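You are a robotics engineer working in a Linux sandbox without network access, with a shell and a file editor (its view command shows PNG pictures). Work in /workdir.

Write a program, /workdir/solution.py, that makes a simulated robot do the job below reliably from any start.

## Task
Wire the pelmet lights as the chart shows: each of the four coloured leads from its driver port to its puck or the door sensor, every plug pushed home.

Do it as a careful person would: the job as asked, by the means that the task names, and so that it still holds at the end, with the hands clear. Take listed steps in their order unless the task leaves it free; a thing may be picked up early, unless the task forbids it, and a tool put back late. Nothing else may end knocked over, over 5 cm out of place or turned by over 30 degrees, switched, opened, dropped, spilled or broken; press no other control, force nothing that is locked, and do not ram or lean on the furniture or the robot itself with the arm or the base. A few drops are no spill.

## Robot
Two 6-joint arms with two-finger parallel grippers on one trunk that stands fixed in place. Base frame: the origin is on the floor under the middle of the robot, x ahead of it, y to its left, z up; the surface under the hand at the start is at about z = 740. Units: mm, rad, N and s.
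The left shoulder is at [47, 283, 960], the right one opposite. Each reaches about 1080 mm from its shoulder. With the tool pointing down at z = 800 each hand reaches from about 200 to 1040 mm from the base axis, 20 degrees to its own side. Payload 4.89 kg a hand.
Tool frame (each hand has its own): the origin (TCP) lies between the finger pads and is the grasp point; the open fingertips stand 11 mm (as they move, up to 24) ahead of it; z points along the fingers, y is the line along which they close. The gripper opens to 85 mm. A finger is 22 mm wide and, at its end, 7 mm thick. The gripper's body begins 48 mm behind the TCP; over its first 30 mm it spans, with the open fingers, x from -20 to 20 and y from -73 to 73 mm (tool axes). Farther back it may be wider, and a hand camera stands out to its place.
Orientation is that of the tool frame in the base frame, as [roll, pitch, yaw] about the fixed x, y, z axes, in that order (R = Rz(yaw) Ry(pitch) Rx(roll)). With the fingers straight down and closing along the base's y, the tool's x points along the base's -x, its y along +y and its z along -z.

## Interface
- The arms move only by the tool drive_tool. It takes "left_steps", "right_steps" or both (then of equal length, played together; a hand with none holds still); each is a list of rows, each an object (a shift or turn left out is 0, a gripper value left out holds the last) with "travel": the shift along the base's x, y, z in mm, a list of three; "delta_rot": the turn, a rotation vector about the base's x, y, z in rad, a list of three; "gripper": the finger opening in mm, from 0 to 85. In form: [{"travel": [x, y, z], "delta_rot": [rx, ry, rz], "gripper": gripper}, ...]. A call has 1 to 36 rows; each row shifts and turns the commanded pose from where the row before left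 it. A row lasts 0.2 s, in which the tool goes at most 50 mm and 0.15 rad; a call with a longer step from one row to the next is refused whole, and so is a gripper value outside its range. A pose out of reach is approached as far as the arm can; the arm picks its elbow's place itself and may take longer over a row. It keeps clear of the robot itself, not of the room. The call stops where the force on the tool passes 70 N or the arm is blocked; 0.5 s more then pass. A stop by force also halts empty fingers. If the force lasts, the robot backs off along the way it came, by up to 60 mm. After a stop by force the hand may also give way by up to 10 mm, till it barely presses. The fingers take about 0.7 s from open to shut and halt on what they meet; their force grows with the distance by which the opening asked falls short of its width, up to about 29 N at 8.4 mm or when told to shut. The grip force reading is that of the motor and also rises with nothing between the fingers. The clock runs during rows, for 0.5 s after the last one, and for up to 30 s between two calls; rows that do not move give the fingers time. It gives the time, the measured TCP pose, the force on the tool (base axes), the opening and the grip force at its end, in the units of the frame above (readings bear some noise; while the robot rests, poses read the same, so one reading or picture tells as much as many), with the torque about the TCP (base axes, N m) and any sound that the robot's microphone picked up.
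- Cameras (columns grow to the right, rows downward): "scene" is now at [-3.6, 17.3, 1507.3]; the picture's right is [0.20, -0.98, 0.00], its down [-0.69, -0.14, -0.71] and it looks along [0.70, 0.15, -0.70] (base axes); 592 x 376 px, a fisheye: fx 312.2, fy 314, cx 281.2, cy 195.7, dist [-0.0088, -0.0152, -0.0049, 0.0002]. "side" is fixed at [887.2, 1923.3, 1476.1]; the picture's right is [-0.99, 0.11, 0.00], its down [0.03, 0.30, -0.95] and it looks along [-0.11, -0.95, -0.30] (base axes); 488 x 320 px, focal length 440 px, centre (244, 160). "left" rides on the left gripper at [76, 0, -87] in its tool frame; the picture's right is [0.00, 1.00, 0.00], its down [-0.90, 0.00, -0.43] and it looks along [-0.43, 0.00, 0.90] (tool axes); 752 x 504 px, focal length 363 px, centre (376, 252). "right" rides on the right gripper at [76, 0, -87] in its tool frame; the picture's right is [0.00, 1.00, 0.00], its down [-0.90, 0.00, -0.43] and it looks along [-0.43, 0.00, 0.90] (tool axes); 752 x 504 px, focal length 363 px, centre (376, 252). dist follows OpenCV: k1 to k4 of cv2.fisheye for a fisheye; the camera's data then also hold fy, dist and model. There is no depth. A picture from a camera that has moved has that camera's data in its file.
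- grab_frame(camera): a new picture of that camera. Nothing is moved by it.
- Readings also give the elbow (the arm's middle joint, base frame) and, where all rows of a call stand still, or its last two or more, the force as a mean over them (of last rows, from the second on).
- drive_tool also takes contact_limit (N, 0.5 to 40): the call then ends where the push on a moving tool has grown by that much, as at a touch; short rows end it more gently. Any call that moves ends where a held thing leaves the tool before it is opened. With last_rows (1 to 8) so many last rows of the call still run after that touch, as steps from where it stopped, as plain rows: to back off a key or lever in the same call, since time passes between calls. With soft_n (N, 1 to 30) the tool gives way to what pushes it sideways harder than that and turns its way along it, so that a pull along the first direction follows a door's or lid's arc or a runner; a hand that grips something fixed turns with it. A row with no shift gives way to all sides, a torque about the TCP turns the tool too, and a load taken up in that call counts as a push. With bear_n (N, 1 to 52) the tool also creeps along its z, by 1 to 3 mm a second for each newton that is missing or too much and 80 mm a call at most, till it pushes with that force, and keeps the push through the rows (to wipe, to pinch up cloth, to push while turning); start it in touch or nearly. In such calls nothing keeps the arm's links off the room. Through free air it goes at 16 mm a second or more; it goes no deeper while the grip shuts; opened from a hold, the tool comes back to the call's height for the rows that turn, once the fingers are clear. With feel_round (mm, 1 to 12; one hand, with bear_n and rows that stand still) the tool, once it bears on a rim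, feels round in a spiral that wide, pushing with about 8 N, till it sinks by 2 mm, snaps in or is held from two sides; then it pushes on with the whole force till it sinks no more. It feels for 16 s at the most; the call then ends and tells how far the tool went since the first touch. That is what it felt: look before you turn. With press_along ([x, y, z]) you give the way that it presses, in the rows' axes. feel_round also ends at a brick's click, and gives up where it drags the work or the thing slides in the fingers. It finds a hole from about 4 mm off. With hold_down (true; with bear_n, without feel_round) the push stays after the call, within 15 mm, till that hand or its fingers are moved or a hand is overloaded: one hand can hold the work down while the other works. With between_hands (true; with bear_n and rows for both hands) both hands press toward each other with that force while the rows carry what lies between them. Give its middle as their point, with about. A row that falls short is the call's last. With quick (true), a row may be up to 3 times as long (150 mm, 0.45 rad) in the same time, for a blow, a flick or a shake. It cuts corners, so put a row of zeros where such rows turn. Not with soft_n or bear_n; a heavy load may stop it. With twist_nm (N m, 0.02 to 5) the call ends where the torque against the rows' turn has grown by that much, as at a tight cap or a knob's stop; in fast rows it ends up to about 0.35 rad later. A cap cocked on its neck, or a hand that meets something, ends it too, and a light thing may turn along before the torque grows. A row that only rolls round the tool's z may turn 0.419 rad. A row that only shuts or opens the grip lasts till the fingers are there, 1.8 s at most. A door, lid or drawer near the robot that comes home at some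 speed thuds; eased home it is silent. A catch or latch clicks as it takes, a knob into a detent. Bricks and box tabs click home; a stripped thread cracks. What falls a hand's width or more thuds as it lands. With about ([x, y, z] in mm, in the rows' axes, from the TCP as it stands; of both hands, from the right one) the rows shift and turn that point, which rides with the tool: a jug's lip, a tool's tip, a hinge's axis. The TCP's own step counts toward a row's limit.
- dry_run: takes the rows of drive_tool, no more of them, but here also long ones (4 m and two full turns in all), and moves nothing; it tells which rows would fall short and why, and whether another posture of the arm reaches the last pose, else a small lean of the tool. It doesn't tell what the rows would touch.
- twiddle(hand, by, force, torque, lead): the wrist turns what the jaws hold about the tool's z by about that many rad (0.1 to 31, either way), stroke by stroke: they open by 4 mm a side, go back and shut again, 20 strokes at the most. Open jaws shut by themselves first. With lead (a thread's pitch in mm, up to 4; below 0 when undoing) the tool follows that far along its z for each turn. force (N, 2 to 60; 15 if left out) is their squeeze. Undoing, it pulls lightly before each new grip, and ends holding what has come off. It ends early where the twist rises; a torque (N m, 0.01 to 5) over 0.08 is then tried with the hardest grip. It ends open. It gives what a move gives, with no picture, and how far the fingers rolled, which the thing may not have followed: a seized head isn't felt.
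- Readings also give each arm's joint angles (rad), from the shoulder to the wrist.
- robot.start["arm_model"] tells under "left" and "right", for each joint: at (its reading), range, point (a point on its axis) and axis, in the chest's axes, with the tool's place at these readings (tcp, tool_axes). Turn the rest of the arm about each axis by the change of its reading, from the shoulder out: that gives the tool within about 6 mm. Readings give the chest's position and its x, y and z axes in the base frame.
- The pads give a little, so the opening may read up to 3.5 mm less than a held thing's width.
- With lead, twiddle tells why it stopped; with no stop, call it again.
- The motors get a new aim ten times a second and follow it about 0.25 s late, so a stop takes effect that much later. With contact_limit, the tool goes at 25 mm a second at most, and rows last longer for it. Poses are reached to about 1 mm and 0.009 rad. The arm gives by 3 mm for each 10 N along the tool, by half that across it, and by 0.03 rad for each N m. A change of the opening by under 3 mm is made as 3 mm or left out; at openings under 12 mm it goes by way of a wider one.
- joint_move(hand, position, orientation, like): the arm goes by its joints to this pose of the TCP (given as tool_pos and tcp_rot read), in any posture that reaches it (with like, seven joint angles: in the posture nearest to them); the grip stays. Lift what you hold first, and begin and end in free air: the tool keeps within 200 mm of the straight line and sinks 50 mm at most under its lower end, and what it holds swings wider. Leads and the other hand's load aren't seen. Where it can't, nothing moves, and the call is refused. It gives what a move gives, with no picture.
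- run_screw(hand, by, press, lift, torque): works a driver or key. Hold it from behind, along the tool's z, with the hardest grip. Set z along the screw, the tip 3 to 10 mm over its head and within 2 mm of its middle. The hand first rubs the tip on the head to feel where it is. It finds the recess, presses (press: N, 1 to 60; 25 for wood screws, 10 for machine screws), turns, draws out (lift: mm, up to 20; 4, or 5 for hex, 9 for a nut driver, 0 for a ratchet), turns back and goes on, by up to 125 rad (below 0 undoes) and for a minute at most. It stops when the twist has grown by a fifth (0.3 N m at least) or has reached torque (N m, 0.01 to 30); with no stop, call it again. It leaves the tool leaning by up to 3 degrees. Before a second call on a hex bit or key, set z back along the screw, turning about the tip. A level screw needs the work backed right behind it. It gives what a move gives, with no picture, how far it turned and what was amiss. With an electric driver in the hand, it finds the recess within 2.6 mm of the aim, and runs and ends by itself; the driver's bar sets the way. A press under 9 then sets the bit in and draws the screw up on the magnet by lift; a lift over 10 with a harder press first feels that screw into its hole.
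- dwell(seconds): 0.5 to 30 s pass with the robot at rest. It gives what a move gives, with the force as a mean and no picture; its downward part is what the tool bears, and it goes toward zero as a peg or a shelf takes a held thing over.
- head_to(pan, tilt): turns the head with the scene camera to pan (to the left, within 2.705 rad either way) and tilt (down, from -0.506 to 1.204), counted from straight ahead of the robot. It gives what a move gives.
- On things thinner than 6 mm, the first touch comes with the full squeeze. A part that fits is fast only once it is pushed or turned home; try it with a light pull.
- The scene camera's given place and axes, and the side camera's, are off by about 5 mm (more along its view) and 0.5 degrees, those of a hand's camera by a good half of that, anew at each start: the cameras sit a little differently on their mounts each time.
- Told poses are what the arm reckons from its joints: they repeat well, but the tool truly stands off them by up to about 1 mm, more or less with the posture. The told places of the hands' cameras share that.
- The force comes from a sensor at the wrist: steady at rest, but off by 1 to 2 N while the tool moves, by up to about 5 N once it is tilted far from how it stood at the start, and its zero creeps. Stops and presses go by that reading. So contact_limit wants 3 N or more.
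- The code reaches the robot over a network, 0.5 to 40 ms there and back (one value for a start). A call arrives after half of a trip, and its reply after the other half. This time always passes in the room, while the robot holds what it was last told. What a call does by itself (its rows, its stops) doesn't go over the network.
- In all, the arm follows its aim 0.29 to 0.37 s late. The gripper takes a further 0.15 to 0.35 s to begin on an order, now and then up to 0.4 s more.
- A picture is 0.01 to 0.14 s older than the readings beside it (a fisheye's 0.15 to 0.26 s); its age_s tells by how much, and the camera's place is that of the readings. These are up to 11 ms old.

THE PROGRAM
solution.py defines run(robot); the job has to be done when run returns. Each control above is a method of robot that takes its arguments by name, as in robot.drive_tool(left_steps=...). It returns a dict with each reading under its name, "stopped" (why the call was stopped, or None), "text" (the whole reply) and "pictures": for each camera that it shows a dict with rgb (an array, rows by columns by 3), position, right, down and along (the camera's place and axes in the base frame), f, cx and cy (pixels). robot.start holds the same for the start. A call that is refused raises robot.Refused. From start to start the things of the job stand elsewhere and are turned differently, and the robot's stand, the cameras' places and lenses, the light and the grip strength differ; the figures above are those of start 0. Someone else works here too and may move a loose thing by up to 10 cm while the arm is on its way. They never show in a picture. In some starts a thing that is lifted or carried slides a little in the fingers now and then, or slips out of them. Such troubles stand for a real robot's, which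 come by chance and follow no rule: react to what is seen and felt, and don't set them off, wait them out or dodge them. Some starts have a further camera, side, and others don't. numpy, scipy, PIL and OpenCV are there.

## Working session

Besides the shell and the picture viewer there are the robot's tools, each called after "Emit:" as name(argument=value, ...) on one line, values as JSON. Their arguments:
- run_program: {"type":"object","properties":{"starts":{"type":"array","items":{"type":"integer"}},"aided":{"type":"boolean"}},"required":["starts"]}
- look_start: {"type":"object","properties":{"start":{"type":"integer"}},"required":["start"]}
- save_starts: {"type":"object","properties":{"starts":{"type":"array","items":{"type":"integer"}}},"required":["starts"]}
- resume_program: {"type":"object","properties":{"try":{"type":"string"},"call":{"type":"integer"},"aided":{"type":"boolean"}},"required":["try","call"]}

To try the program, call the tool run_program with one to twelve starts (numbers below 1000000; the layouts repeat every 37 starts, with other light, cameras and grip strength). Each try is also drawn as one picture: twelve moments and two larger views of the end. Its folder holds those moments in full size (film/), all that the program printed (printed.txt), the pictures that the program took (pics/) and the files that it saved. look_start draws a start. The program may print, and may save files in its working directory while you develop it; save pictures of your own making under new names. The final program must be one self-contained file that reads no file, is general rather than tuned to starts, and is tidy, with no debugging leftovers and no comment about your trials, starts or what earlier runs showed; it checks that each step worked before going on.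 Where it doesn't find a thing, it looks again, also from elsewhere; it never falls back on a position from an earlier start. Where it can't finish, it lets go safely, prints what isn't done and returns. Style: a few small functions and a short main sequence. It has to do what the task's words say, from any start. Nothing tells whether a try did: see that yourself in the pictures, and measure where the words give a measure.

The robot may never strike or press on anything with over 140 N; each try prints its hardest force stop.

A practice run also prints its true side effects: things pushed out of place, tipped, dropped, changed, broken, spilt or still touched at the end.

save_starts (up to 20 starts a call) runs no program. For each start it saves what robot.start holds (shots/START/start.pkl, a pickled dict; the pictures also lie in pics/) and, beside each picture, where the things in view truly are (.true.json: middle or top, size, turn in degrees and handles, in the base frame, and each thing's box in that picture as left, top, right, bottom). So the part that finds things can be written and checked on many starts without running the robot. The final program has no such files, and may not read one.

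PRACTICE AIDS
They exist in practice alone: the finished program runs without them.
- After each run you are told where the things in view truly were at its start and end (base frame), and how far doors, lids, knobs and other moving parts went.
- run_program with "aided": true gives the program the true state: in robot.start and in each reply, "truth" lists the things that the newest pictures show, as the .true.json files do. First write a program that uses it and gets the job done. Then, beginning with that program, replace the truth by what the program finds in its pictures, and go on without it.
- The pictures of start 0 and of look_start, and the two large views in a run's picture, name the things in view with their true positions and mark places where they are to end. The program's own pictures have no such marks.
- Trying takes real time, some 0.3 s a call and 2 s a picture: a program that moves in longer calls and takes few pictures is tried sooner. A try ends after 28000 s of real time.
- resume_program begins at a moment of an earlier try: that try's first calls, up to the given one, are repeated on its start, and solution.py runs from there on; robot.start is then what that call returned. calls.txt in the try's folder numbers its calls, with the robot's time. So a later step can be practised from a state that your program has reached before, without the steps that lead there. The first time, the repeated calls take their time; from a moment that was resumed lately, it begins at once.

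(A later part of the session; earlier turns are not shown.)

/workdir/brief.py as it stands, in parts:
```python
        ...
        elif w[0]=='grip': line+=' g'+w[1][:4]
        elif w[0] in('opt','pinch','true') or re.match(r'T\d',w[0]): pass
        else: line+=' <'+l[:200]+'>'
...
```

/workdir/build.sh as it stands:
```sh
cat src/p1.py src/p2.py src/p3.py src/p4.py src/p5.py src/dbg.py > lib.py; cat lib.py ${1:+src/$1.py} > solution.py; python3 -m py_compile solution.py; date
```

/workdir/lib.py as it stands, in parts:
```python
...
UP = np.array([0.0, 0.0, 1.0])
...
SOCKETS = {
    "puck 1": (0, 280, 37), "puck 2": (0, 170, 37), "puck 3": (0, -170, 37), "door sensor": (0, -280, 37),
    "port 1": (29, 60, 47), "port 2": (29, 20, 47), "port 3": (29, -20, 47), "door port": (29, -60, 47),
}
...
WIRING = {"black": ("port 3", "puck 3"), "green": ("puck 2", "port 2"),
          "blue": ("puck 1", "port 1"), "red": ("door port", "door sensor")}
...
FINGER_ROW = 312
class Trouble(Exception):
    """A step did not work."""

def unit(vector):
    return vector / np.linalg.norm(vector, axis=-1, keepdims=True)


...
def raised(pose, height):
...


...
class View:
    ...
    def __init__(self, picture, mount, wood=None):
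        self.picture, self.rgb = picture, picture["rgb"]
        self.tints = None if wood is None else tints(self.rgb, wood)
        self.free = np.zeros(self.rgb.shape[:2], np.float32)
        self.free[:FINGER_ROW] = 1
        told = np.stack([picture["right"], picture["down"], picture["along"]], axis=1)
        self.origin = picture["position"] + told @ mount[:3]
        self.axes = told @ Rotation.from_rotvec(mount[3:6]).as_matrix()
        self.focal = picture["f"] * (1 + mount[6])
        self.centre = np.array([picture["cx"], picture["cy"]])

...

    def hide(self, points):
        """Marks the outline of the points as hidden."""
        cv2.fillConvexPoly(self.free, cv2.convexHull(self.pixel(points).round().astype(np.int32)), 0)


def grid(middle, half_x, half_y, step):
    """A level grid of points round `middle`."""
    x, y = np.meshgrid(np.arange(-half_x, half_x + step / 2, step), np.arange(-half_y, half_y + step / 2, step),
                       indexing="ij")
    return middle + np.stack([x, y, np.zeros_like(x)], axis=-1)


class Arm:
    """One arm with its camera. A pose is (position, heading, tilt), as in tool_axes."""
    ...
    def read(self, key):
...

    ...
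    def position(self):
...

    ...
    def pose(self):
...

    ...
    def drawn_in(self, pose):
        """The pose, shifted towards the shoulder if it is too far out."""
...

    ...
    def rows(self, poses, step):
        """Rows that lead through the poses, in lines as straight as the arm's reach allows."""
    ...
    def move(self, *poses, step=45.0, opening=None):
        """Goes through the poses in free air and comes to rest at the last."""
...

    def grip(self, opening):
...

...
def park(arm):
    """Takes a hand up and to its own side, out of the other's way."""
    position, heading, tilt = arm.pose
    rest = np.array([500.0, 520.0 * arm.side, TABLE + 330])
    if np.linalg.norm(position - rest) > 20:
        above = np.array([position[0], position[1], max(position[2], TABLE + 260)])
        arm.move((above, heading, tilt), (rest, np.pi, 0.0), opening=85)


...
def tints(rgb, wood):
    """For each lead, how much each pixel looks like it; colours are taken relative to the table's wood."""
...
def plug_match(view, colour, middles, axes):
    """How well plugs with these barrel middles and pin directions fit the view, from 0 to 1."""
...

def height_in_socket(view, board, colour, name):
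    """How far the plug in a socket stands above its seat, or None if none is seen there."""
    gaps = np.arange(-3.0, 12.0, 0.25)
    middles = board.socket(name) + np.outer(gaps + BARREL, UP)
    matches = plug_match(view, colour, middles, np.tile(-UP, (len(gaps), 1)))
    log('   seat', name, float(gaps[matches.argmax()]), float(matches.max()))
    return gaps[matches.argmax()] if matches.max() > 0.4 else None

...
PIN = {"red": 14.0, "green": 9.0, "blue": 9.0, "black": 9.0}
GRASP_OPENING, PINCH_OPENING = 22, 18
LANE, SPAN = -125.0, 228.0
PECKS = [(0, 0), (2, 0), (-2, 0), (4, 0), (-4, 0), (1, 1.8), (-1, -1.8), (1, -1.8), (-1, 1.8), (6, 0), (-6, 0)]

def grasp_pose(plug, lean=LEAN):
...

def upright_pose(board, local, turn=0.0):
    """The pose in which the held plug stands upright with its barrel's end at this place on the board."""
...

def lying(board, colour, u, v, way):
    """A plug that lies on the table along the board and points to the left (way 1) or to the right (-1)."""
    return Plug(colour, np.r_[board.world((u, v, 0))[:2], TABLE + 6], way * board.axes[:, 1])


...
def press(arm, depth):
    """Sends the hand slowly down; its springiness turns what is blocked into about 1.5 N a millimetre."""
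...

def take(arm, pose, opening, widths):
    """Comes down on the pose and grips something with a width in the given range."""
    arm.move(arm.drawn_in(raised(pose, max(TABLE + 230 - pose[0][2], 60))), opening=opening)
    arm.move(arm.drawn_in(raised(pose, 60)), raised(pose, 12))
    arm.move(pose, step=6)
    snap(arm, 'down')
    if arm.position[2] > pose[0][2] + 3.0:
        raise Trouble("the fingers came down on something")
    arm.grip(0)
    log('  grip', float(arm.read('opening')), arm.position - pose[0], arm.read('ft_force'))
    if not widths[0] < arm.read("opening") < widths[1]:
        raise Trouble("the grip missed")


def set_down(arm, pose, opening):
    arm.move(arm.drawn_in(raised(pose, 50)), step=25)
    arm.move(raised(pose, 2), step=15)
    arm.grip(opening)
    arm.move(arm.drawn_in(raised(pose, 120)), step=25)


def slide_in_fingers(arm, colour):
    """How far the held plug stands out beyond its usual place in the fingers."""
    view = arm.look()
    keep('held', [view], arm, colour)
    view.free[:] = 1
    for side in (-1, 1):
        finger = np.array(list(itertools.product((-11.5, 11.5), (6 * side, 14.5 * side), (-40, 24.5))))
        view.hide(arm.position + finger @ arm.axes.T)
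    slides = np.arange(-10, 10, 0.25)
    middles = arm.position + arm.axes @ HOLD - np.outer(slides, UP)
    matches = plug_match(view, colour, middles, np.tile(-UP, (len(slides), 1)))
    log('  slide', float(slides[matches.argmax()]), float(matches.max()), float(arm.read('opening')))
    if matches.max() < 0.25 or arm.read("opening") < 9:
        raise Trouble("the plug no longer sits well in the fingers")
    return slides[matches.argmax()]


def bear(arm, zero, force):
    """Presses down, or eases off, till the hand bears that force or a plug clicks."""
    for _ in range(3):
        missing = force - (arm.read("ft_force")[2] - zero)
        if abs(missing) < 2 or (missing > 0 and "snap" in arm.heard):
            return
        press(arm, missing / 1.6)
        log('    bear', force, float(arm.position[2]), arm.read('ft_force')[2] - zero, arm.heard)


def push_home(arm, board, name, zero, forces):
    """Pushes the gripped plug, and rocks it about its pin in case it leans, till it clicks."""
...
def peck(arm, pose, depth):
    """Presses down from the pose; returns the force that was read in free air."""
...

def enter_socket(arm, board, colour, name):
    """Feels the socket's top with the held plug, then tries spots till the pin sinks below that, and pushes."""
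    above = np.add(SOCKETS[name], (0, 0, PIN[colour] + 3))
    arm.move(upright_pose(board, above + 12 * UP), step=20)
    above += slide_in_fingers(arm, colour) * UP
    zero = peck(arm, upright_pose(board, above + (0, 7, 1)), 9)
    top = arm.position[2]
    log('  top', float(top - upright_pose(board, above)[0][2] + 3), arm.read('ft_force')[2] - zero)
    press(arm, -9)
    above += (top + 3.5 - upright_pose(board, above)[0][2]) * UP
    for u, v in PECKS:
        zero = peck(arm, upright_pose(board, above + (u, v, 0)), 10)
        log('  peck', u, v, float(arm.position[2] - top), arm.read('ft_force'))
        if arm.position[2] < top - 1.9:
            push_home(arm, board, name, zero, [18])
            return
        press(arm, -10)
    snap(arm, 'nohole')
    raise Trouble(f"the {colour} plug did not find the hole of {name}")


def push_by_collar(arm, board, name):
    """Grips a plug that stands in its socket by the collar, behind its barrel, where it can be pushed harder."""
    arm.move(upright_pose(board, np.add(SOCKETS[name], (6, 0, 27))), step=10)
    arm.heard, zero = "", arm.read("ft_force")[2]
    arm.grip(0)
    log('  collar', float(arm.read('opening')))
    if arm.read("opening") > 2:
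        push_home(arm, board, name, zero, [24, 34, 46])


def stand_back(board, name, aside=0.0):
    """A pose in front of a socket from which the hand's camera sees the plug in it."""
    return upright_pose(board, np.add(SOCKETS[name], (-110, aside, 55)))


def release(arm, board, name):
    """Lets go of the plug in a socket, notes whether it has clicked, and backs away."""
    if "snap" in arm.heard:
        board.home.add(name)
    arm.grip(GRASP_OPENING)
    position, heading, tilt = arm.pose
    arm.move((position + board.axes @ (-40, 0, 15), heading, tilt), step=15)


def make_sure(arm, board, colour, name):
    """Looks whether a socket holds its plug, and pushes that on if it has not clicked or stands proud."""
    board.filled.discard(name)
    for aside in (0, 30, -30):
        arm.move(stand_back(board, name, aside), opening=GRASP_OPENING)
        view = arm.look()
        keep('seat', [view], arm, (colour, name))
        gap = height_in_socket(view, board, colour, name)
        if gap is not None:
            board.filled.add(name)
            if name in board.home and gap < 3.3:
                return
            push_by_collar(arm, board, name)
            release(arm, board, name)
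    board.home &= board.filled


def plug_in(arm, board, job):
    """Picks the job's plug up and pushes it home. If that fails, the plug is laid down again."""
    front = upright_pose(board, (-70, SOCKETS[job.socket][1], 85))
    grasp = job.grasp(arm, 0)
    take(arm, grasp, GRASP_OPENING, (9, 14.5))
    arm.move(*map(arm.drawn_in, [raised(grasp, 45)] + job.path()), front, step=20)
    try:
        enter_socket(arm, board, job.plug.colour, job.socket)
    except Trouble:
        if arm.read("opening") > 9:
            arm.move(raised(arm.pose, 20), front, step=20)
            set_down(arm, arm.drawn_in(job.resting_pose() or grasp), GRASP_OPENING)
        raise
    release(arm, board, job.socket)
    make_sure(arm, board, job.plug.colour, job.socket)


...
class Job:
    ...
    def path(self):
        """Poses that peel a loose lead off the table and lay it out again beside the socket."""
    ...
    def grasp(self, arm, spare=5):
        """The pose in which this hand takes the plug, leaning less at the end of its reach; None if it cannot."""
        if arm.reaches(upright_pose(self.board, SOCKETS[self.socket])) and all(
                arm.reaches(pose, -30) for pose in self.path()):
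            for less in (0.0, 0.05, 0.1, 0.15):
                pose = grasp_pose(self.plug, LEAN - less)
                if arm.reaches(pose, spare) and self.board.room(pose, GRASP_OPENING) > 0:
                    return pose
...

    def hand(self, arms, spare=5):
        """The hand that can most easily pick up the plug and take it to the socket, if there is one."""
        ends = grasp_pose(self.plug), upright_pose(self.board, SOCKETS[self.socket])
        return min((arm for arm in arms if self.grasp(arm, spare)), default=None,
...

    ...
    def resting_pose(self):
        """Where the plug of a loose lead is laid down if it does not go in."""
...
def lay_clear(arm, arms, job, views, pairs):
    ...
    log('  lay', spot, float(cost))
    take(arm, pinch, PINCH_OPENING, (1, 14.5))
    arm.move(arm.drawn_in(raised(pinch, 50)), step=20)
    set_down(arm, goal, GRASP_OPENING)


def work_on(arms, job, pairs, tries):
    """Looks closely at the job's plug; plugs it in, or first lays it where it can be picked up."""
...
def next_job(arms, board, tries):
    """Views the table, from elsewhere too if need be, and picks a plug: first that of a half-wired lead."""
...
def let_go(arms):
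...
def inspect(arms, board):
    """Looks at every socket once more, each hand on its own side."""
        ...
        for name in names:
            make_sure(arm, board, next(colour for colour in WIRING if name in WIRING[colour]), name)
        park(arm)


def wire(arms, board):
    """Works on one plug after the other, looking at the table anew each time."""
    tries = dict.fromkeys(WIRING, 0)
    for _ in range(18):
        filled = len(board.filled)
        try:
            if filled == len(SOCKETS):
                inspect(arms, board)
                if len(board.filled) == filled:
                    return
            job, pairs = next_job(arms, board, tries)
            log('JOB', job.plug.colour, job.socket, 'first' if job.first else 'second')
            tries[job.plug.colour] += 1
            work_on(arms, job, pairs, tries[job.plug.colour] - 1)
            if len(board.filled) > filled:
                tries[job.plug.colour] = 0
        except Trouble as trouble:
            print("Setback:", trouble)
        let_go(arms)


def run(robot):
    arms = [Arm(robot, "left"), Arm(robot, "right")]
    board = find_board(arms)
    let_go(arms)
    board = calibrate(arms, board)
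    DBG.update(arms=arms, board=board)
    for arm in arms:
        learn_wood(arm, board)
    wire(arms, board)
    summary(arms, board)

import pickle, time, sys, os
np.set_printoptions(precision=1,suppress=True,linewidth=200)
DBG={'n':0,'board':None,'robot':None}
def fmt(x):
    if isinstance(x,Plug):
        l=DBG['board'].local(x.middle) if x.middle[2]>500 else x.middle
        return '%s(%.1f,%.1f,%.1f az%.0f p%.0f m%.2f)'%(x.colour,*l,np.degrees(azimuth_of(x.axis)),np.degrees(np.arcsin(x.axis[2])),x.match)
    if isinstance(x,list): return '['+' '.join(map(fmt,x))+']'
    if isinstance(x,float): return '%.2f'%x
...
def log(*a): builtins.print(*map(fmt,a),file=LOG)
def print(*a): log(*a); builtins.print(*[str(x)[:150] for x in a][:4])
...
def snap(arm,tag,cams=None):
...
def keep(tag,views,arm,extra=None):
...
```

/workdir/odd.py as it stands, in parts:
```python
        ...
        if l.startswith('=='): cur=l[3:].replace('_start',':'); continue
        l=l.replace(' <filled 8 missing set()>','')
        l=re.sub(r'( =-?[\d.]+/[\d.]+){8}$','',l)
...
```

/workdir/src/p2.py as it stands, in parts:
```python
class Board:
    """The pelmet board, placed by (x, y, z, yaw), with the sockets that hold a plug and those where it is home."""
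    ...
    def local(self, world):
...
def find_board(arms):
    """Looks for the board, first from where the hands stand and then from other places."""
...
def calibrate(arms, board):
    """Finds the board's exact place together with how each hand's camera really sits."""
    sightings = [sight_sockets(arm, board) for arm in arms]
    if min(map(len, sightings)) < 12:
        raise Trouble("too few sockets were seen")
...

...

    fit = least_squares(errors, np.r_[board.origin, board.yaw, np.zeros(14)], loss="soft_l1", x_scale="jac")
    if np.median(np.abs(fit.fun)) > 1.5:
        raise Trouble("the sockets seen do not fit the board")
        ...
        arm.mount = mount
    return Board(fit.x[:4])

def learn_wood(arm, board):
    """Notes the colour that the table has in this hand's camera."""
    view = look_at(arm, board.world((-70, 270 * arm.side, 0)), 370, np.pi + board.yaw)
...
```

```bash
cd /workdir && mkdir -p old && cp -r src old/src_run024 && python3 - <<'E'
import re
def sub(path,a,b):
    s=open(path).read(); assert s.count(a)==1,(path,a,s.count(a)); open(path,'w').write(s.replace(a,b))
def cut(path,start,end):
    s=open(path).read(); i=s.index(start); j=s.index(end,i) if end else len(s); open(path,'w').write(s[:i]+'@@@'+s[j:])
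p1,p2,p3,p4,p5=['src/p%d.py'%i for i in range(1,6)]
# p1
cut(p1,'\n    def hide(self','\n\ndef grid'); sub(p1,'@@@','')
sub(p1,'''        self.tints = None if wood is None else tints(self.rgb, wood)
        self.free = np.zeros(self.rgb.shape[:2], np.float32)
        self.free[:FINGER_ROW] = 1
''','''        self.tints = None if wood is None else tints(self.rgb, wood)
        self.free = np.zeros(self.rgb.shape[:2], np.float32)
        self.free[:FINGER_ROW] = 1
''')
sub(p1,'''        arm.move((above, heading, tilt), (rest, np.pi, 0.0), opening=85)''','''        arm.move((above, heading, tilt), (rest, np.pi, 0.0))''')
# p4
cut(p4,'def slide_in_fingers','def bear'); sub(p4,'@@@','')
cut(p4,'def enter_socket','def push_by_collar')
sub(p4,'@@@','''def feel_top(arm, pose):
    """Lowers the held plug from the pose till it touches; returns the hand's height there."""
    zero = peck(arm, pose, 4)
    for _ in range(8):
        press(arm, 3)
        if arm.read("ft_force")[2] - zero > 6:
            top = arm.position[2]
            log('  top', float(top - pose[0][2] + 14), arm.read('ft_force')[2] - zero)
            press(arm, -9)
            return top
    raise Trouble("the plug did not touch the socket")


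def enter_socket(arm, board, colour, name):
    """Feels the socket's top beside its hole, then tries spots till the pin sinks below that, and pushes."""
    if arm.read("opening") < THINNEST:
        raise Trouble(f"the {colour} plug slipped out of the fingers")
    top = feel_top(arm, socket_pose(board, name, (0, 7, PIN[colour] + 14)))
    height = top + 3.5 - socket_pose(board, name)[0][2]
    for u, v in PECKS:
        zero = peck(arm, socket_pose(board, name, (u, v, height)), 10)
        log('  peck', u, v, float(arm.position[2] - top), arm.read('ft_force'))
        if arm.position[2] < top - 1.5:
            push_home(arm, board, name, zero, [18])
            log('  sunk', float(arm.position[2] - top), 'snap' in arm.heard)
            if "snap" in arm.heard or arm.position[2] > top - 16:
                return
            break
        press(arm, -10)
    snap(arm, 'nohole')
    raise Trouble(f"the {colour} plug did not find the hole of {name}")


''')
sub(p4,'''def lying(''','''def socket_pose(board, name, offset=(0, 0, 0)):
    return upright_pose(board, np.add(SOCKETS[name], offset))


def lying(''')
sub(p4,'upright_pose(board, np.add(SOCKETS[name], (6, 0, 27)))','socket_pose(board, name, (6, 0, 27))')
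sub(p4,'upright_pose(board, np.add(SOCKETS[name], (-110, aside, 55)))','socket_pose(board, name, (-110, aside, 55))')
sub(p4,'''PECKS = [(0, 0), (2, 0), (-2, 0), (4, 0), (-4, 0), (1, 1.8), (-1, -1.8), (1, -1.8), (-1, 1.8), (6, 0), (-6, 0)]''',
'''THINNEST, THICKEST = 9.0, 14.5
PECKS = [(u, 0) for u in (0, 2, -2, 4, -4, 6, -6, 8, -8)] + [(u, v) for u in (1, -1, 3, -3) for v in (2, -2)]''')
cut(p4,'def plug_in',None)
sub(p4,'@@@','''def plug_in(arm, board, job):
    """Picks the job's plug up and pushes it home. If that fails, the plug is laid down again."""
    front = upright_pose(board, (-70, SOCKETS[job.socket][1], 85))
    grasp = job.grasp(arm, 0)
    take(arm, grasp, GRASP_OPENING, THINNEST)
    try:
        arm.move(*map(arm.drawn_in, [raised(grasp, 45)] + job.path()), front, step=20)
        enter_socket(arm, board, job.plug.colour, job.socket)
    except Trouble:
        if arm.read("opening") > THINNEST:
            arm.move(raised(arm.pose, 40), front, step=20)
            set_down(arm, arm.drawn_in(job.resting_pose() or grasp))
        raise
    release(arm, board, job.socket)
    make_sure(arm, board, job.plug.colour, job.socket)
''')
sub(p4,'''def take(arm, pose, opening, widths):
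    """Comes down on the pose and grips something with a width in the given range."""''','''def take(arm, pose, opening, thinnest):
    """Comes down on the pose and grips something that is at least that thick, and no thicker than a plug."""''')
sub(p4,'if not widths[0] < arm.read("opening") < widths[1]:','if not thinnest < arm.read("opening") < THICKEST:')
sub(p4,'def set_down(arm, pose, opening):','def set_down(arm, pose):')
sub(p4,'''    arm.grip(opening)
    arm.move(arm.drawn_in(raised(pose, 120))''','''    arm.grip(GRASP_OPENING)
    arm.move(arm.drawn_in(raised(pose, 120))''')
sub(p5,'take(arm, pinch, PINCH_OPENING, (1, 14.5))','take(arm, pinch, PINCH_OPENING, 1.0)')
sub(p5,'set_down(arm, goal, GRASP_OPENING)','set_down(arm, goal)')
sub(p5,'upright_pose(self.board, SOCKETS[self.socket])) and','socket_pose(self.board, self.socket)) and')
sub(p5,'grasp_pose(self.plug), upright_pose(self.board, SOCKETS[self.socket])','grasp_pose(self.plug), socket_pose(self.board, self.socket)')
cut(p5,'def wire',None)
sub(p5,'@@@','''def wire(arms, board):
    """Works on one plug after the other, looking at the table anew each time."""
    tries = dict.fromkeys(WIRING, 0)
    for _ in range(30):
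        try:
            let_go(arms)
            if len(board.filled) == len(SOCKETS):
                inspect(arms, board)
            filled = len(board.filled)
            if filled == len(SOCKETS):
                return
            job, pairs = next_job(arms, board, tries)
            log('JOB', job.plug.colour, job.socket, 'first' if job.first else 'second')
            tries[job.plug.colour] += 1
            work_on(arms, job, pairs, tries[job.plug.colour] - 1)
            if len(board.filled) > filled:
                tries[job.plug.colour] = 0
        except (Trouble, arms[0].robot.Refused) as trouble:
            print("Setback:", trouble)


def set_up(arms):
    """Finds the board and gets to know the cameras; returns None if that keeps failing."""
    for _ in range(3):
        try:
            board = find_board(arms)
            let_go(arms)
            board = calibrate(arms, board)
            DBG.update(arms=arms, board=board)
            for arm in arms:
                learn_wood(arm, board)
            return board
        except (Trouble, arms[0].robot.Refused) as trouble:
            print("Setback:", trouble)
    return None


def finish(arms, home):
    """Takes the hands clear and tells what is not done."""
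    for arm in arms:
        try:
            let_go([arm])
        except (Trouble, arm.robot.Refused) as trouble:
            print("Setback:", trouble)
    for name in sorted(set(SOCKETS) - home):
        print(f"Not done: no {colour_for(name)} plug has clicked home in {name}.")
    print(f"{len(home)} of {len(SOCKETS)} plugs are home.")


def run(robot):
    arms = [Arm(robot, "left"), Arm(robot, "right")]
    board = set_up(arms)
    if board:
        wire(arms, board)
    finish(arms, board.home if board else set())
''')
sub(p5,'make_sure(arm, board, next(colour for colour in WIRING if name in WIRING[colour]), name)','make_sure(arm, board, name)')
sub(p4,'def make_sure(arm, board, colour, name):','def make_sure(arm, board, name):')
sub(p4,"keep('seat', [view], arm, (colour, name))","keep('seat', [view], arm, name)")
sub(p4,'height_in_socket(view, board, colour, name)','height_in_socket(view, board, name)')
sub(p4,'make_sure(arm, board, job.plug.colour, job.socket)','make_sure(arm, board, job.socket)')
sub(p4,'enter_socket(arm, board, job.plug.colour, job.socket)','enter_socket(arm, board, job.socket)')
sub(p4,'''def enter_socket(arm, board, colour, name):
    """Feels the socket's top beside its hole, then tries spots till the pin sinks below that, and pushes."""
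''','''def enter_socket(arm, board, name):
    """Feels the socket's top beside its hole, then tries spots till the pin sinks below that, and pushes."""
    colour = colour_for(name)
''')
sub(p3,'def height_in_socket(view, board, colour, name):','def height_in_socket(view, board, name):')
sub(p3,'matches = plug_match(view, colour, middles, np.tile(-UP','matches = plug_match(view, colour_for(name), middles, np.tile(-UP')
sub(p1,'def unit(vector):','''def colour_for(socket):
    return next(colour for colour, sockets in WIRING.items() if socket in sockets)


def unit(vector):''')
sub(p2,'''    if min(map(len, sightings)) < 12:''','''    log('sightings', [len(s) for s in sightings])
    if min(map(len, sightings)) < 12:''')
sub(p2,'''    if np.median(np.abs(fit.fun)) > 1.5:''','''    log('residual', float(np.median(np.abs(fit.fun))))
    if np.median(np.abs(fit.fun)) > 1.5:''')
sub(p2,'    return Board(fit.x[:4])\n\ndef','    return Board(fit.x[:4])\n\n\ndef')
E
cat > src/exp6.py <<'E'

# fault injection: the fingers let the plug fall at a random moment of a carry
import random
_drive=Arm.drive
INJ={'left':0,'rng':None,'armed':False}
def _idrive(self,rows,**o):
    if INJ['armed'] and len(rows)>8 and self.read('opening')<14.6:
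        INJ['armed']=False
        k=INJ['rng'].randrange(2,len(rows)-2)
        r=_drive(self,rows[:k],**o)
        print('INJECT drop at',DBG['board'].local(self.position).round(0),'row %d/%d'%(k,len(rows)))
        _drive(self,[{'gripper':32.0}]+[{}]*3); _drive(self,[{'gripper':0.0}])
        return _drive(self,rows[k:],**o)
    return _drive(self,rows,**o)
Arm.drive=_idrive
_take=take
def take(arm,pose,opening,thinnest):
    _take(arm,pose,opening,thinnest)
    if INJ['rng'] is None: INJ['rng']=random.Random(int(1000*DBG['board'].origin[0])); INJ['left']=3
    if thinnest>5 and INJ['left'] and INJ['rng'].random()<0.35: INJ['left']-=1; INJ['armed']=True
E
sed -i "s/elif w\[0\] in('opt','pinch','true')/elif w[0] in('opt','pinch','true','sunk','sightings','residual')/" brief.py
sed -i "s/ <filled 8 missing set()>/ <8 of 8 plugs are home.>/" odd.py
sh build.sh exp6
```

```text
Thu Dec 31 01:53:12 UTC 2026
```

Emit:
run_program(starts=[76,78,80,83,85,87,88,91,99,103], aided=true)

```text
start 76: the program ran to its end; ended at 1160 s after 681 calls; force stops 0; side effects: loom red flex a on the floor; loom red flex b on the floor; picture: runs/025_start76/film.png
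truly, at the start (base frame, mm): blue lighting lead middle [733.0, -220.0, 743.0]; blue lead plug middle [745.0, -54.0, 746.0], turned -2.0 degrees; blue lead plug middle [727.0, -386.0, 746.0], turned 177.0 degrees; green lighting lead middle [722.0, 157.0, 743.0]; green lead plug middle [707.0, -9.0, 746.0], turned 176.0 degrees; green lead plug middle [729.0, 322.0, 746.0], turned -4.0 degrees; black lighting lead middle [617.0, 57.0, 743.0]; black lead plug middle [612.0, -109.0, 746.0], turned 180.0 degrees; black lead plug middle [614.0, 223.0, 746.0], turned 0.0 degrees; red lighting lead middle [686.0, -254.0, 743.0]; red lead plug middle [712.0, -87.0, 746.0], turned -10.0 degrees; red lead plug middle [653.0, -419.0, 746.0], turned 170.0 degrees
truly, at the end (base frame, mm): blue lighting lead middle [734.0, -222.0, 743.0]; blue lead plug middle [745.0, -53.0, 746.0], turned -3.0 degrees; blue lead plug middle [733.0, -389.0, 746.0], turned -180.0 degrees; green lighting lead middle [830.0, 21.0, 835.0]; green lead plug middle [803.0, -41.0, 801.0], turned 176.0 degrees; green lead plug middle [775.0, 110.0, 790.0], turned -138.0 degrees; black lighting lead middle [828.0, -148.0, 836.0]; black lead plug middle [773.0, -230.0, 791.0], turned -38.0 degrees; black lead plug middle [803.0, -80.0, 800.0], turned -6.0 degrees; red lighting lead middle [476.0, -383.0, 7.0]; red lead plug middle [610.0, -356.0, 6.0], turned -17.0 degrees; red lead plug middle [367.0, -302.0, 7.0], turned 163.0 degrees
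INJECT drop at [-125. -200.  228.] row 34/56
Setback: the red plug slipped out of the fingers
INJECT drop at [-131.  172.  185.] row 14/67
Setback: the black plug slipped out of the fingers
INJECT drop at [-124. -208.  306.] row 22/54
Setback: the red plug slipped out of the fingers
Setback: there is no room to pinch the blue lead
Setback: there is no room to pinch the blue lead
Setback: there is no room to pinch the blue lead
Setback: there is no room to pinch the blue lead
Setback: there is no room to pinch the blue lead
Setback: there is no room to pinch the blue lead
Setback: there is no room to pinch the blue lead
Setback: there is no room to pinch the blue lead
Setback: there is no room to pinch the blue lead
Setback: there is no room to pinch the blue lead
Setback: there is no room to pinch the blue lead
Setback: there is no room to pinch the blue lead
Setback: there is no room to pinch the blue lead
Setback: there is no room to pinch the blue lead
Setback: there is no room to pinch the blue lead
Setback: there is no room to pinch the blue lead
Setback: there is no room to pinch the blue lead
Setback: there is no room to pinch the blue lead
Setback: there is no room to pinch the blue lead
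Setback: there is no room to pinch the blue lead
Setback: there is no room to pinch the blue lead
Setback: there is no room to pinch the blue lead
Setback: there is no room to pinch the blue lead
Not done: no red plug has clicked home in door port.
Not done: no red plug has clicked home in door sensor.
Not done: no blue plug has clicked home in port 1.
Not done: no blue plug has clicked home in puck 1.
4 of 8 plugs are home.

start 78: the program ran to its end; ended at 856 s after 523 calls; force stops 0; side effects: none; picture: runs/025_start78/film.png
truly, at the start (base frame, mm): blue lighting lead middle [717.0, -257.0, 743.0]; blue lead plug middle [698.0, -92.0, 746.0], turned 5.0 degrees; blue lead plug middle [728.0, -423.0, 746.0], turned -175.0 degrees; green lighting lead middle [828.0, 229.0, 743.0]; green lead plug middle [789.0, 67.0, 746.0], turned 166.0 degrees; green lead plug middle [869.0, 390.0, 746.0], turned -14.0 degrees; black lighting lead middle [749.0, 66.0, 743.0]; black lead plug middle [748.0, -101.0, 746.0], turned 179.0 degrees; black lead plug middle [753.0, 231.0, 746.0], turned -1.0 degrees; red lighting lead middle [772.0, -172.0, 743.0]; red lead plug middle [768.0, -3.0, 746.0], turned 0.0 degrees; red lead plug middle [768.0, -340.0, 746.0], turned -180.0 degrees
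truly, at the end (base frame, mm): blue lighting lead middle [885.0, 125.0, 816.0]; blue lead plug middle [903.0, 0.0, 800.0], turned 88.0 degrees; green lighting lead middle [929.0, 19.0, 832.0]; green lead plug middle [903.0, -40.0, 800.0], turned 179.0 degrees; green lead plug middle [875.0, 109.0, 791.0], turned -119.0 degrees; black lighting lead middle [922.0, -171.0, 848.0]; black lead plug middle [875.0, -230.0, 791.0], turned 175.0 degrees; black lead plug middle [903.0, -81.0, 801.0], turned -97.0 degrees; red lighting lead middle [914.0, -241.0, 847.0]; red lead plug middle [903.0, -120.0, 798.0], turned -145.0 degrees
INJECT drop at [-125.  150.  260.] row 40/65
Setback: the blue plug slipped out of the fingers
INJECT drop at [-126.  157.  238.] row 37/60
Setback: the blue plug slipped out of the fingers
INJECT drop at [-75.  96.  97.] row 9/14
Setback: the blue plug slipped out of the fingers
8 of 8 plugs are home.

start 80: the program ran to its end; ended at 687 s after 426 calls; force stops 0; side effects: none; picture: runs/025_start80/film.png
truly, at the start (base frame, mm): blue lighting lead middle [786.0, -379.0, 743.0]; blue lead plug middle [781.0, -212.0, 746.0], turned 3.0 degrees; blue lead plug middle [797.0, -544.0, 746.0], turned -177.0 degrees; green lighting lead middle [762.0, 163.0, 746.0]; green lead plug middle [788.0, -2.0, 746.0], turned 4.0 degrees; green lead plug middle [734.0, 327.0, 746.0], turned -167.0 degrees; black lighting lead middle [747.0, 124.0, 743.0]; black lead plug middle [716.0, -40.0, 746.0], turned 172.0 degrees; black lead plug middle [765.0, 289.0, 746.0], turned -5.0 degrees; red lighting lead middle [734.0, -363.0, 743.0]; red lead plug middle [707.0, -196.0, 746.0], turned 8.0 degrees; red lead plug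 middle [752.0, -530.0, 746.0], turned -172.0 degrees
truly, at the end (base frame, mm): blue lighting lead middle [864.0, 53.0, 836.0]; blue lead plug middle [854.0, -50.0, 800.0], turned -177.0 degrees; green lighting lead middle [878.0, -4.0, 829.0]; green lead plug middle [853.0, -90.0, 800.0], turned 147.0 degrees; green lead plug middle [824.0, 60.0, 790.0], turned -169.0 degrees; black lighting lead middle [873.0, -226.0, 840.0]; black lead plug middle [825.0, -280.0, 791.0], turned -174.0 degrees; black lead plug middle [853.0, -130.0, 801.0], turned -130.0 degrees; red lighting lead middle [867.0, -291.0, 841.0]; red lead plug middle [853.0, -170.0, 798.0], turned -136.0 degrees
INJECT drop at [-89.  11. 101.] row 14/18
Setback: the green plug slipped out of the fingers
8 of 8 plugs are home.

start 83: the program ran to its end; ended at 805 s after 462 calls; force stops 0; side effects: none; picture: runs/025_start83/film.png
truly, at the start (base frame, mm): blue lighting lead middle [634.0, -296.0, 747.0]; blue lead plug middle [582.0, -138.0, 746.0], turned -160.0 degrees; blue lead plug middle [689.0, -453.0, 746.0], turned 16.0 degrees; green lighting lead middle [678.0, 190.0, 743.0]; green lead plug middle [676.0, 23.0, 746.0], turned -179.0 degrees; green lead plug middle [672.0, 355.0, 746.0], turned 1.0 degrees; black lighting lead middle [617.0, 127.0, 743.0]; black lead plug middle [594.0, -38.0, 746.0], turned 173.0 degrees; black lead plug middle [633.0, 292.0, 746.0], turned -7.0 degrees; red lighting lead middle [631.0, -249.0, 743.0]; red lead plug middle [660.0, -80.0, 746.0], turned -6.0 degrees; red lead plug middle [602.0, -416.0, 746.0], turned 175.0 degrees; lighting chart middle [1007.0, -164.0, 873.0], turned -75.0 degrees
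truly, at the end (base frame, mm): blue lighting lead middle [761.0, 113.0, 842.0]; blue lead plug middle [753.0, 0.0, 800.0], turned 89.0 degrees; green lighting lead middle [777.0, 21.0, 831.0]; green lead plug middle [753.0, -40.0, 800.0], turned 170.0 degrees; green lead plug middle [724.0, 110.0, 790.0], turned -145.0 degrees; black lighting lead middle [779.0, -175.0, 841.0]; black lead plug middle [724.0, -230.0, 790.0], turned -178.0 degrees; black lead plug middle [754.0, -80.0, 800.0], turned -122.0 degrees; red lighting lead middle [761.0, -242.0, 840.0]; red lead plug middle [753.0, -120.0, 799.0], turned -169.0 degrees; red lead plug middle [724.0, -340.0, 788.0], turned -174.0 degrees
INJECT drop at [-85.  -5.  98.] row 13/19
Setback: the black plug slipped out of the fingers
8 of 8 plugs are home.

start 85: the program ran to its end; ended at 1100 s after 669 calls; force stops 0; side effects: none; picture: runs/025_start85/film.png
truly, at the start (base frame, mm): blue lighting lead middle [794.0, -278.0, 743.0]; blue lead plug middle [744.0, -116.0, 746.0], turned 22.0 degrees; blue lead plug middle [860.0, -430.0, 746.0], turned -157.0 degrees; green lighting lead middle [832.0, 179.0, 743.0]; green lead plug middle [834.0, 12.0, 746.0], turned -179.0 degrees; green lead plug middle [828.0, 344.0, 746.0], turned 1.0 degrees; black lighting lead middle [710.0, 119.0, 743.0]; black lead plug middle [712.0, -48.0, 746.0], turned -178.0 degrees; black lead plug middle [699.0, 284.0, 746.0], turned 2.0 degrees; red lighting lead middle [833.0, -346.0, 744.0]; red lead plug middle [808.0, -177.0, 746.0], turned 13.0 degrees
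truly, at the end (base frame, mm): blue lighting lead middle [882.0, 128.0, 819.0]; blue lead plug middle [903.0, 0.0, 800.0], turned 176.0 degrees; green lighting lead middle [930.0, 24.0, 835.0]; green lead plug middle [903.0, -40.0, 801.0], turned -176.0 degrees; green lead plug middle [874.0, 110.0, 790.0], turned -146.0 degrees; black lighting lead middle [929.0, -167.0, 849.0]; black lead plug middle [874.0, -230.0, 790.0], turned -170.0 degrees; black lead plug middle [903.0, -80.0, 800.0], turned -71.0 degrees; red lighting lead middle [914.0, -226.0, 848.0]; red lead plug middle [903.0, -120.0, 798.0], turned -27.0 degrees
INJECT drop at [-77.  21.  77.] row 5/19
Setback: the black plug slipped out of the fingers
Setback: the grip missed
Setback: the grip missed
Setback: the grip missed
Setback: the fingers came down on something
MOVE FAILED right from [ 853.9 -423.   772.5    2.1    0. ]
Setback: the right hand did not get where it was sent
INJECT drop at [-124.  -26.  304.] row 28/63
Setback: the blue plug slipped out of the fingers
8 of 8 plugs are home.

start 87: the program ran to its end; ended at 991 s after 574 calls; force stops 0; side effects: none; picture: runs/025_start87/film.png
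truly, at the start (base frame, mm): blue lighting lead middle [752.0, -256.0, 743.0]; blue lead plug middle [788.0, -94.0, 746.0], turned -14.0 degrees; blue lead plug middle [709.0, -417.0, 746.0], turned 166.0 degrees; green lighting lead middle [749.0, 258.0, 744.0]; green lead plug middle [753.0, 93.0, 746.0], turned 3.0 degrees; green lead plug middle [740.0, 423.0, 746.0], turned -178.0 degrees; black lighting lead middle [705.0, 340.0, 745.0]; black lead plug middle [721.0, 178.0, 746.0], turned -178.0 degrees; black lead plug middle [678.0, 501.0, 746.0], turned 6.0 degrees; red lighting lead middle [773.0, -189.0, 748.0]; red lead plug middle [789.0, -21.0, 746.0], turned -6.0 degrees; red lead plug middle [752.0, -356.0, 746.0], turned 174.0 degrees
truly, at the end (base frame, mm): blue lighting lead middle [864.0, 201.0, 832.0]; blue lead plug middle [853.0, 100.0, 801.0], turned 177.0 degrees; green lighting lead middle [873.0, 149.0, 845.0]; green lead plug middle [852.0, 59.0, 800.0], turned -77.0 degrees; green lead plug middle [824.0, 210.0, 791.0], turned 1.0 degrees; black lighting lead middle [831.0, -54.0, 827.0]; black lead plug middle [824.0, -130.0, 791.0], turned 87.0 degrees; black lead plug middle [853.0, 20.0, 800.0], turned 143.0 degrees; red lighting lead middle [865.0, -137.0, 842.0]; red lead plug middle [853.0, -20.0, 798.0], turned -64.0 degrees; red lead plug middle [824.0, -240.0, 789.0], turned 172.0 degrees
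INJECT drop at [-91. -66. 106.] row 16/19
Setback: the red plug slipped out of the fingers
INJECT drop at [-108. -185.  115.] row 55/62
Setback: the black plug slipped out of the fingers
INJECT drop at [-134.    3.  124.] row 8/56
Setback: the black plug slipped out of the fingers
8 of 8 plugs are home.

start 88: the program ran to its end; ended at 855 s after 515 calls; force stops 0; side effects: none; picture: runs/025_start88/film.png
truly, at the start (base frame, mm): blue lighting lead middle [769.0, -404.0, 743.0]; blue lead plug middle [754.0, -238.0, 746.0], turned 5.0 degrees; blue lead plug middle [776.0, -570.0, 746.0], turned -176.0 degrees; green lighting lead middle [810.0, 93.0, 743.0]; green lead plug middle [775.0, -70.0, 746.0], turned 169.0 degrees; green lead plug middle [837.0, 257.0, 746.0], turned -11.0 degrees; black lighting lead middle [749.0, 169.0, 743.0]; black lead plug middle [703.0, 9.0, 746.0], turned 165.0 degrees; black lead plug middle [787.0, 331.0, 746.0], turned -15.0 degrees; red lighting lead middle [741.0, -231.0, 744.0]; red lead plug middle [721.0, -63.0, 746.0], turned 13.0 degrees; red lead plug middle [793.0, -392.0, 746.0], turned -160.0 degrees
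truly, at the end (base frame, mm): blue lighting lead middle [916.0, 52.0, 833.0]; blue lead plug middle [903.0, -50.0, 800.0], turned 175.0 degrees; green lighting lead middle [925.0, -6.0, 847.0]; green lead plug middle [903.0, -90.0, 800.0], turned -110.0 degrees; green lead plug middle [874.0, 60.0, 790.0], turned 5.0 degrees; black lighting lead middle [921.0, -222.0, 843.0]; black lead plug middle [874.0, -280.0, 790.0], turned -56.0 degrees; black lead plug middle [903.0, -130.0, 800.0], turned -104.0 degrees; red lighting lead middle [918.0, -282.0, 848.0]; red lead plug middle [903.0, -170.0, 798.0], turned 12.0 degrees
INJECT drop at [-95. -61.  93.] row 10/17
Setback: the red plug slipped out of the fingers
INJECT drop at [-86. -56.  99.] row 11/16
Setback: the red plug slipped out of the fingers
INJECT drop at [-126.  -84.  216.] row 54/75
Setback: the black plug slipped out of the fingers
8 of 8 plugs are home.

start 91: the program ran to its end; ended at 880 s after 521 calls; force stops 0; side effects: none; picture: runs/025_start91/film.png
truly, at the start (base frame, mm): blue lighting lead middle [771.0, -332.0, 743.0]; blue lead plug middle [730.0, -171.0, 746.0], turned 13.0 degrees; blue lead plug middle [805.0, -495.0, 746.0], turned -167.0 degrees; green lighting lead middle [664.0, 138.0, 744.0]; green lead plug middle [652.0, -28.0, 746.0], turned 178.0 degrees; green lead plug middle [672.0, 304.0, 746.0], turned -13.0 degrees; black lighting lead middle [681.0, 248.0, 743.0]; black lead plug middle [704.0, 83.0, 746.0], turned -172.0 degrees; black lead plug middle [651.0, 411.0, 746.0], turned 8.0 degrees; red lighting lead middle [727.0, -264.0, 744.0]; red lead plug middle [746.0, -97.0, 746.0], turned 164.0 degrees; red lead plug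 middle [660.0, -423.0, 746.0], turned 165.0 degrees
truly, at the end (base frame, mm): blue lighting lead middle [840.0, 172.0, 827.0]; blue lead plug middle [854.0, 50.0, 800.0], turned -155.0 degrees; green lighting lead middle [882.0, 72.0, 835.0]; green lead plug middle [853.0, 10.0, 800.0], turned 178.0 degrees; green lead plug middle [824.0, 160.0, 790.0], turned -116.0 degrees; black lighting lead middle [830.0, -124.0, 822.0]; black lead plug middle [854.0, -30.0, 801.0], turned -16.0 degrees; black lead plug middle [824.0, -181.0, 790.0], turned -123.0 degrees; red lighting lead middle [861.0, -196.0, 823.0]; red lead plug middle [853.0, -70.0, 799.0], turned -169.0 degrees
INJECT drop at [-124.  192.  174.] row 13/64
Setback: the black plug slipped out of the fingers
INJECT drop at [-125.   69.  162.] row 63/80
Setback: the blue plug slipped out of the fingers
INJECT drop at [-125. -117.  238.] row 54/77
Setback: the black plug slipped out of the fingers
8 of 8 plugs are home.

start 99: the program ran to its end; ended at 987 s after 618 calls; force stops 0; side effects: none; picture: runs/025_start99/film.png
truly, at the start (base frame, mm): blue lighting lead middle [812.0, -433.0, 743.0]; blue lead plug middle [833.0, -269.0, 746.0], turned -6.0 degrees; blue lead plug middle [780.0, -596.0, 746.0], turned 171.0 degrees; green lighting lead middle [812.0, 73.0, 744.0]; green lead plug middle [783.0, -91.0, 746.0], turned -9.0 degrees; green lead plug middle [830.0, 236.0, 746.0], turned 175.0 degrees; black lighting lead middle [772.0, 108.0, 744.0]; black lead plug middle [829.0, -47.0, 747.0], turned -139.0 degrees; black lead plug middle [708.0, 259.0, 746.0], turned 20.0 degrees; red lighting lead middle [802.0, -336.0, 744.0]; red lead plug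 middle [799.0, -166.0, 746.0], turned 0.0 degrees; red lead plug middle [797.0, -505.0, 747.0], turned -157.0 degrees
truly, at the end (base frame, mm): blue lighting lead middle [910.0, 50.0, 830.0]; blue lead plug middle [903.0, -50.0, 800.0], turned -176.0 degrees; green lighting lead middle [901.0, -19.0, 830.0]; green lead plug middle [903.0, -89.0, 800.0], turned 76.0 degrees; green lead plug middle [874.0, 60.0, 790.0], turned -171.0 degrees; black lighting lead middle [925.0, -188.0, 831.0]; black lead plug middle [874.0, -280.0, 790.0], turned -52.0 degrees; black lead plug middle [903.0, -130.0, 800.0], turned 0.0 degrees; red lighting lead middle [917.0, -276.0, 840.0]; red lead plug middle [903.0, -170.0, 798.0], turned -11.0 degrees
INJECT drop at [ -73. -245.   89.] row 8/18
Setback: the red plug slipped out of the fingers
INJECT drop at [-72. 246.  57.] row 2/19
Setback: the blue plug slipped out of the fingers
INJECT drop at [-69. 246.  72.] row 3/18
Setback: the blue plug slipped out of the fingers
8 of 8 plugs are home.

start 103: the program ran to its end; ended at 828 s after 490 calls; force stops 0; side effects: none; picture: runs/025_start103/film.png
truly, at the start (base frame, mm): blue lighting lead middle [584.0, -231.0, 743.0]; blue lead plug middle [569.0, -65.0, 746.0], turned 4.0 degrees; blue lead plug middle [590.0, -397.0, 746.0], turned -176.0 degrees; green lighting lead middle [652.0, 171.0, 743.0]; green lead plug middle [629.0, 6.0, 746.0], turned 174.0 degrees; green lead plug middle [659.0, 337.0, 746.0], turned -5.0 degrees; black lighting lead middle [639.0, 253.0, 744.0]; black lead plug middle [638.0, 86.0, 746.0], turned 176.0 degrees; black lead plug middle [662.0, 418.0, 746.0], turned -4.0 degrees; red lighting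 lead middle [698.0, -358.0, 743.0]; red lead plug middle [677.0, -190.0, 746.0], turned 10.0 degrees; red lead plug middle [732.0, -523.0, 746.0], turned -171.0 degrees
truly, at the end (base frame, mm): blue lighting lead middle [763.0, 118.0, 837.0]; blue lead plug middle [753.0, 0.0, 800.0], turned -75.0 degrees; green lighting lead middle [770.0, 54.0, 846.0]; green lead plug middle [753.0, -40.0, 800.0], turned -55.0 degrees; green lead plug middle [724.0, 110.0, 791.0], turned -143.0 degrees; black lighting lead middle [758.0, -155.0, 855.0]; black lead plug middle [724.0, -230.0, 790.0], turned -106.0 degrees; black lead plug middle [753.0, -80.0, 800.0], turned -1.0 degrees; red lighting lead middle [764.0, -237.0, 846.0]; red lead plug middle [753.0, -120.0, 798.0], turned -59.0 degrees; red lead plug middle [724.0, -340.0, 788.0], turned 178.0 degrees
INJECT drop at [-124.   29.  120.] row 58/72
Setback: the blue plug slipped out of the fingers
INJECT drop at [-118.  168.  174.] row 13/53
Setback: the green plug slipped out of the fingers
INJECT drop at [-128.   45.  177.] row 38/56
Setback: the green plug slipped out of the fingers
8 of 8 plugs are home.
```

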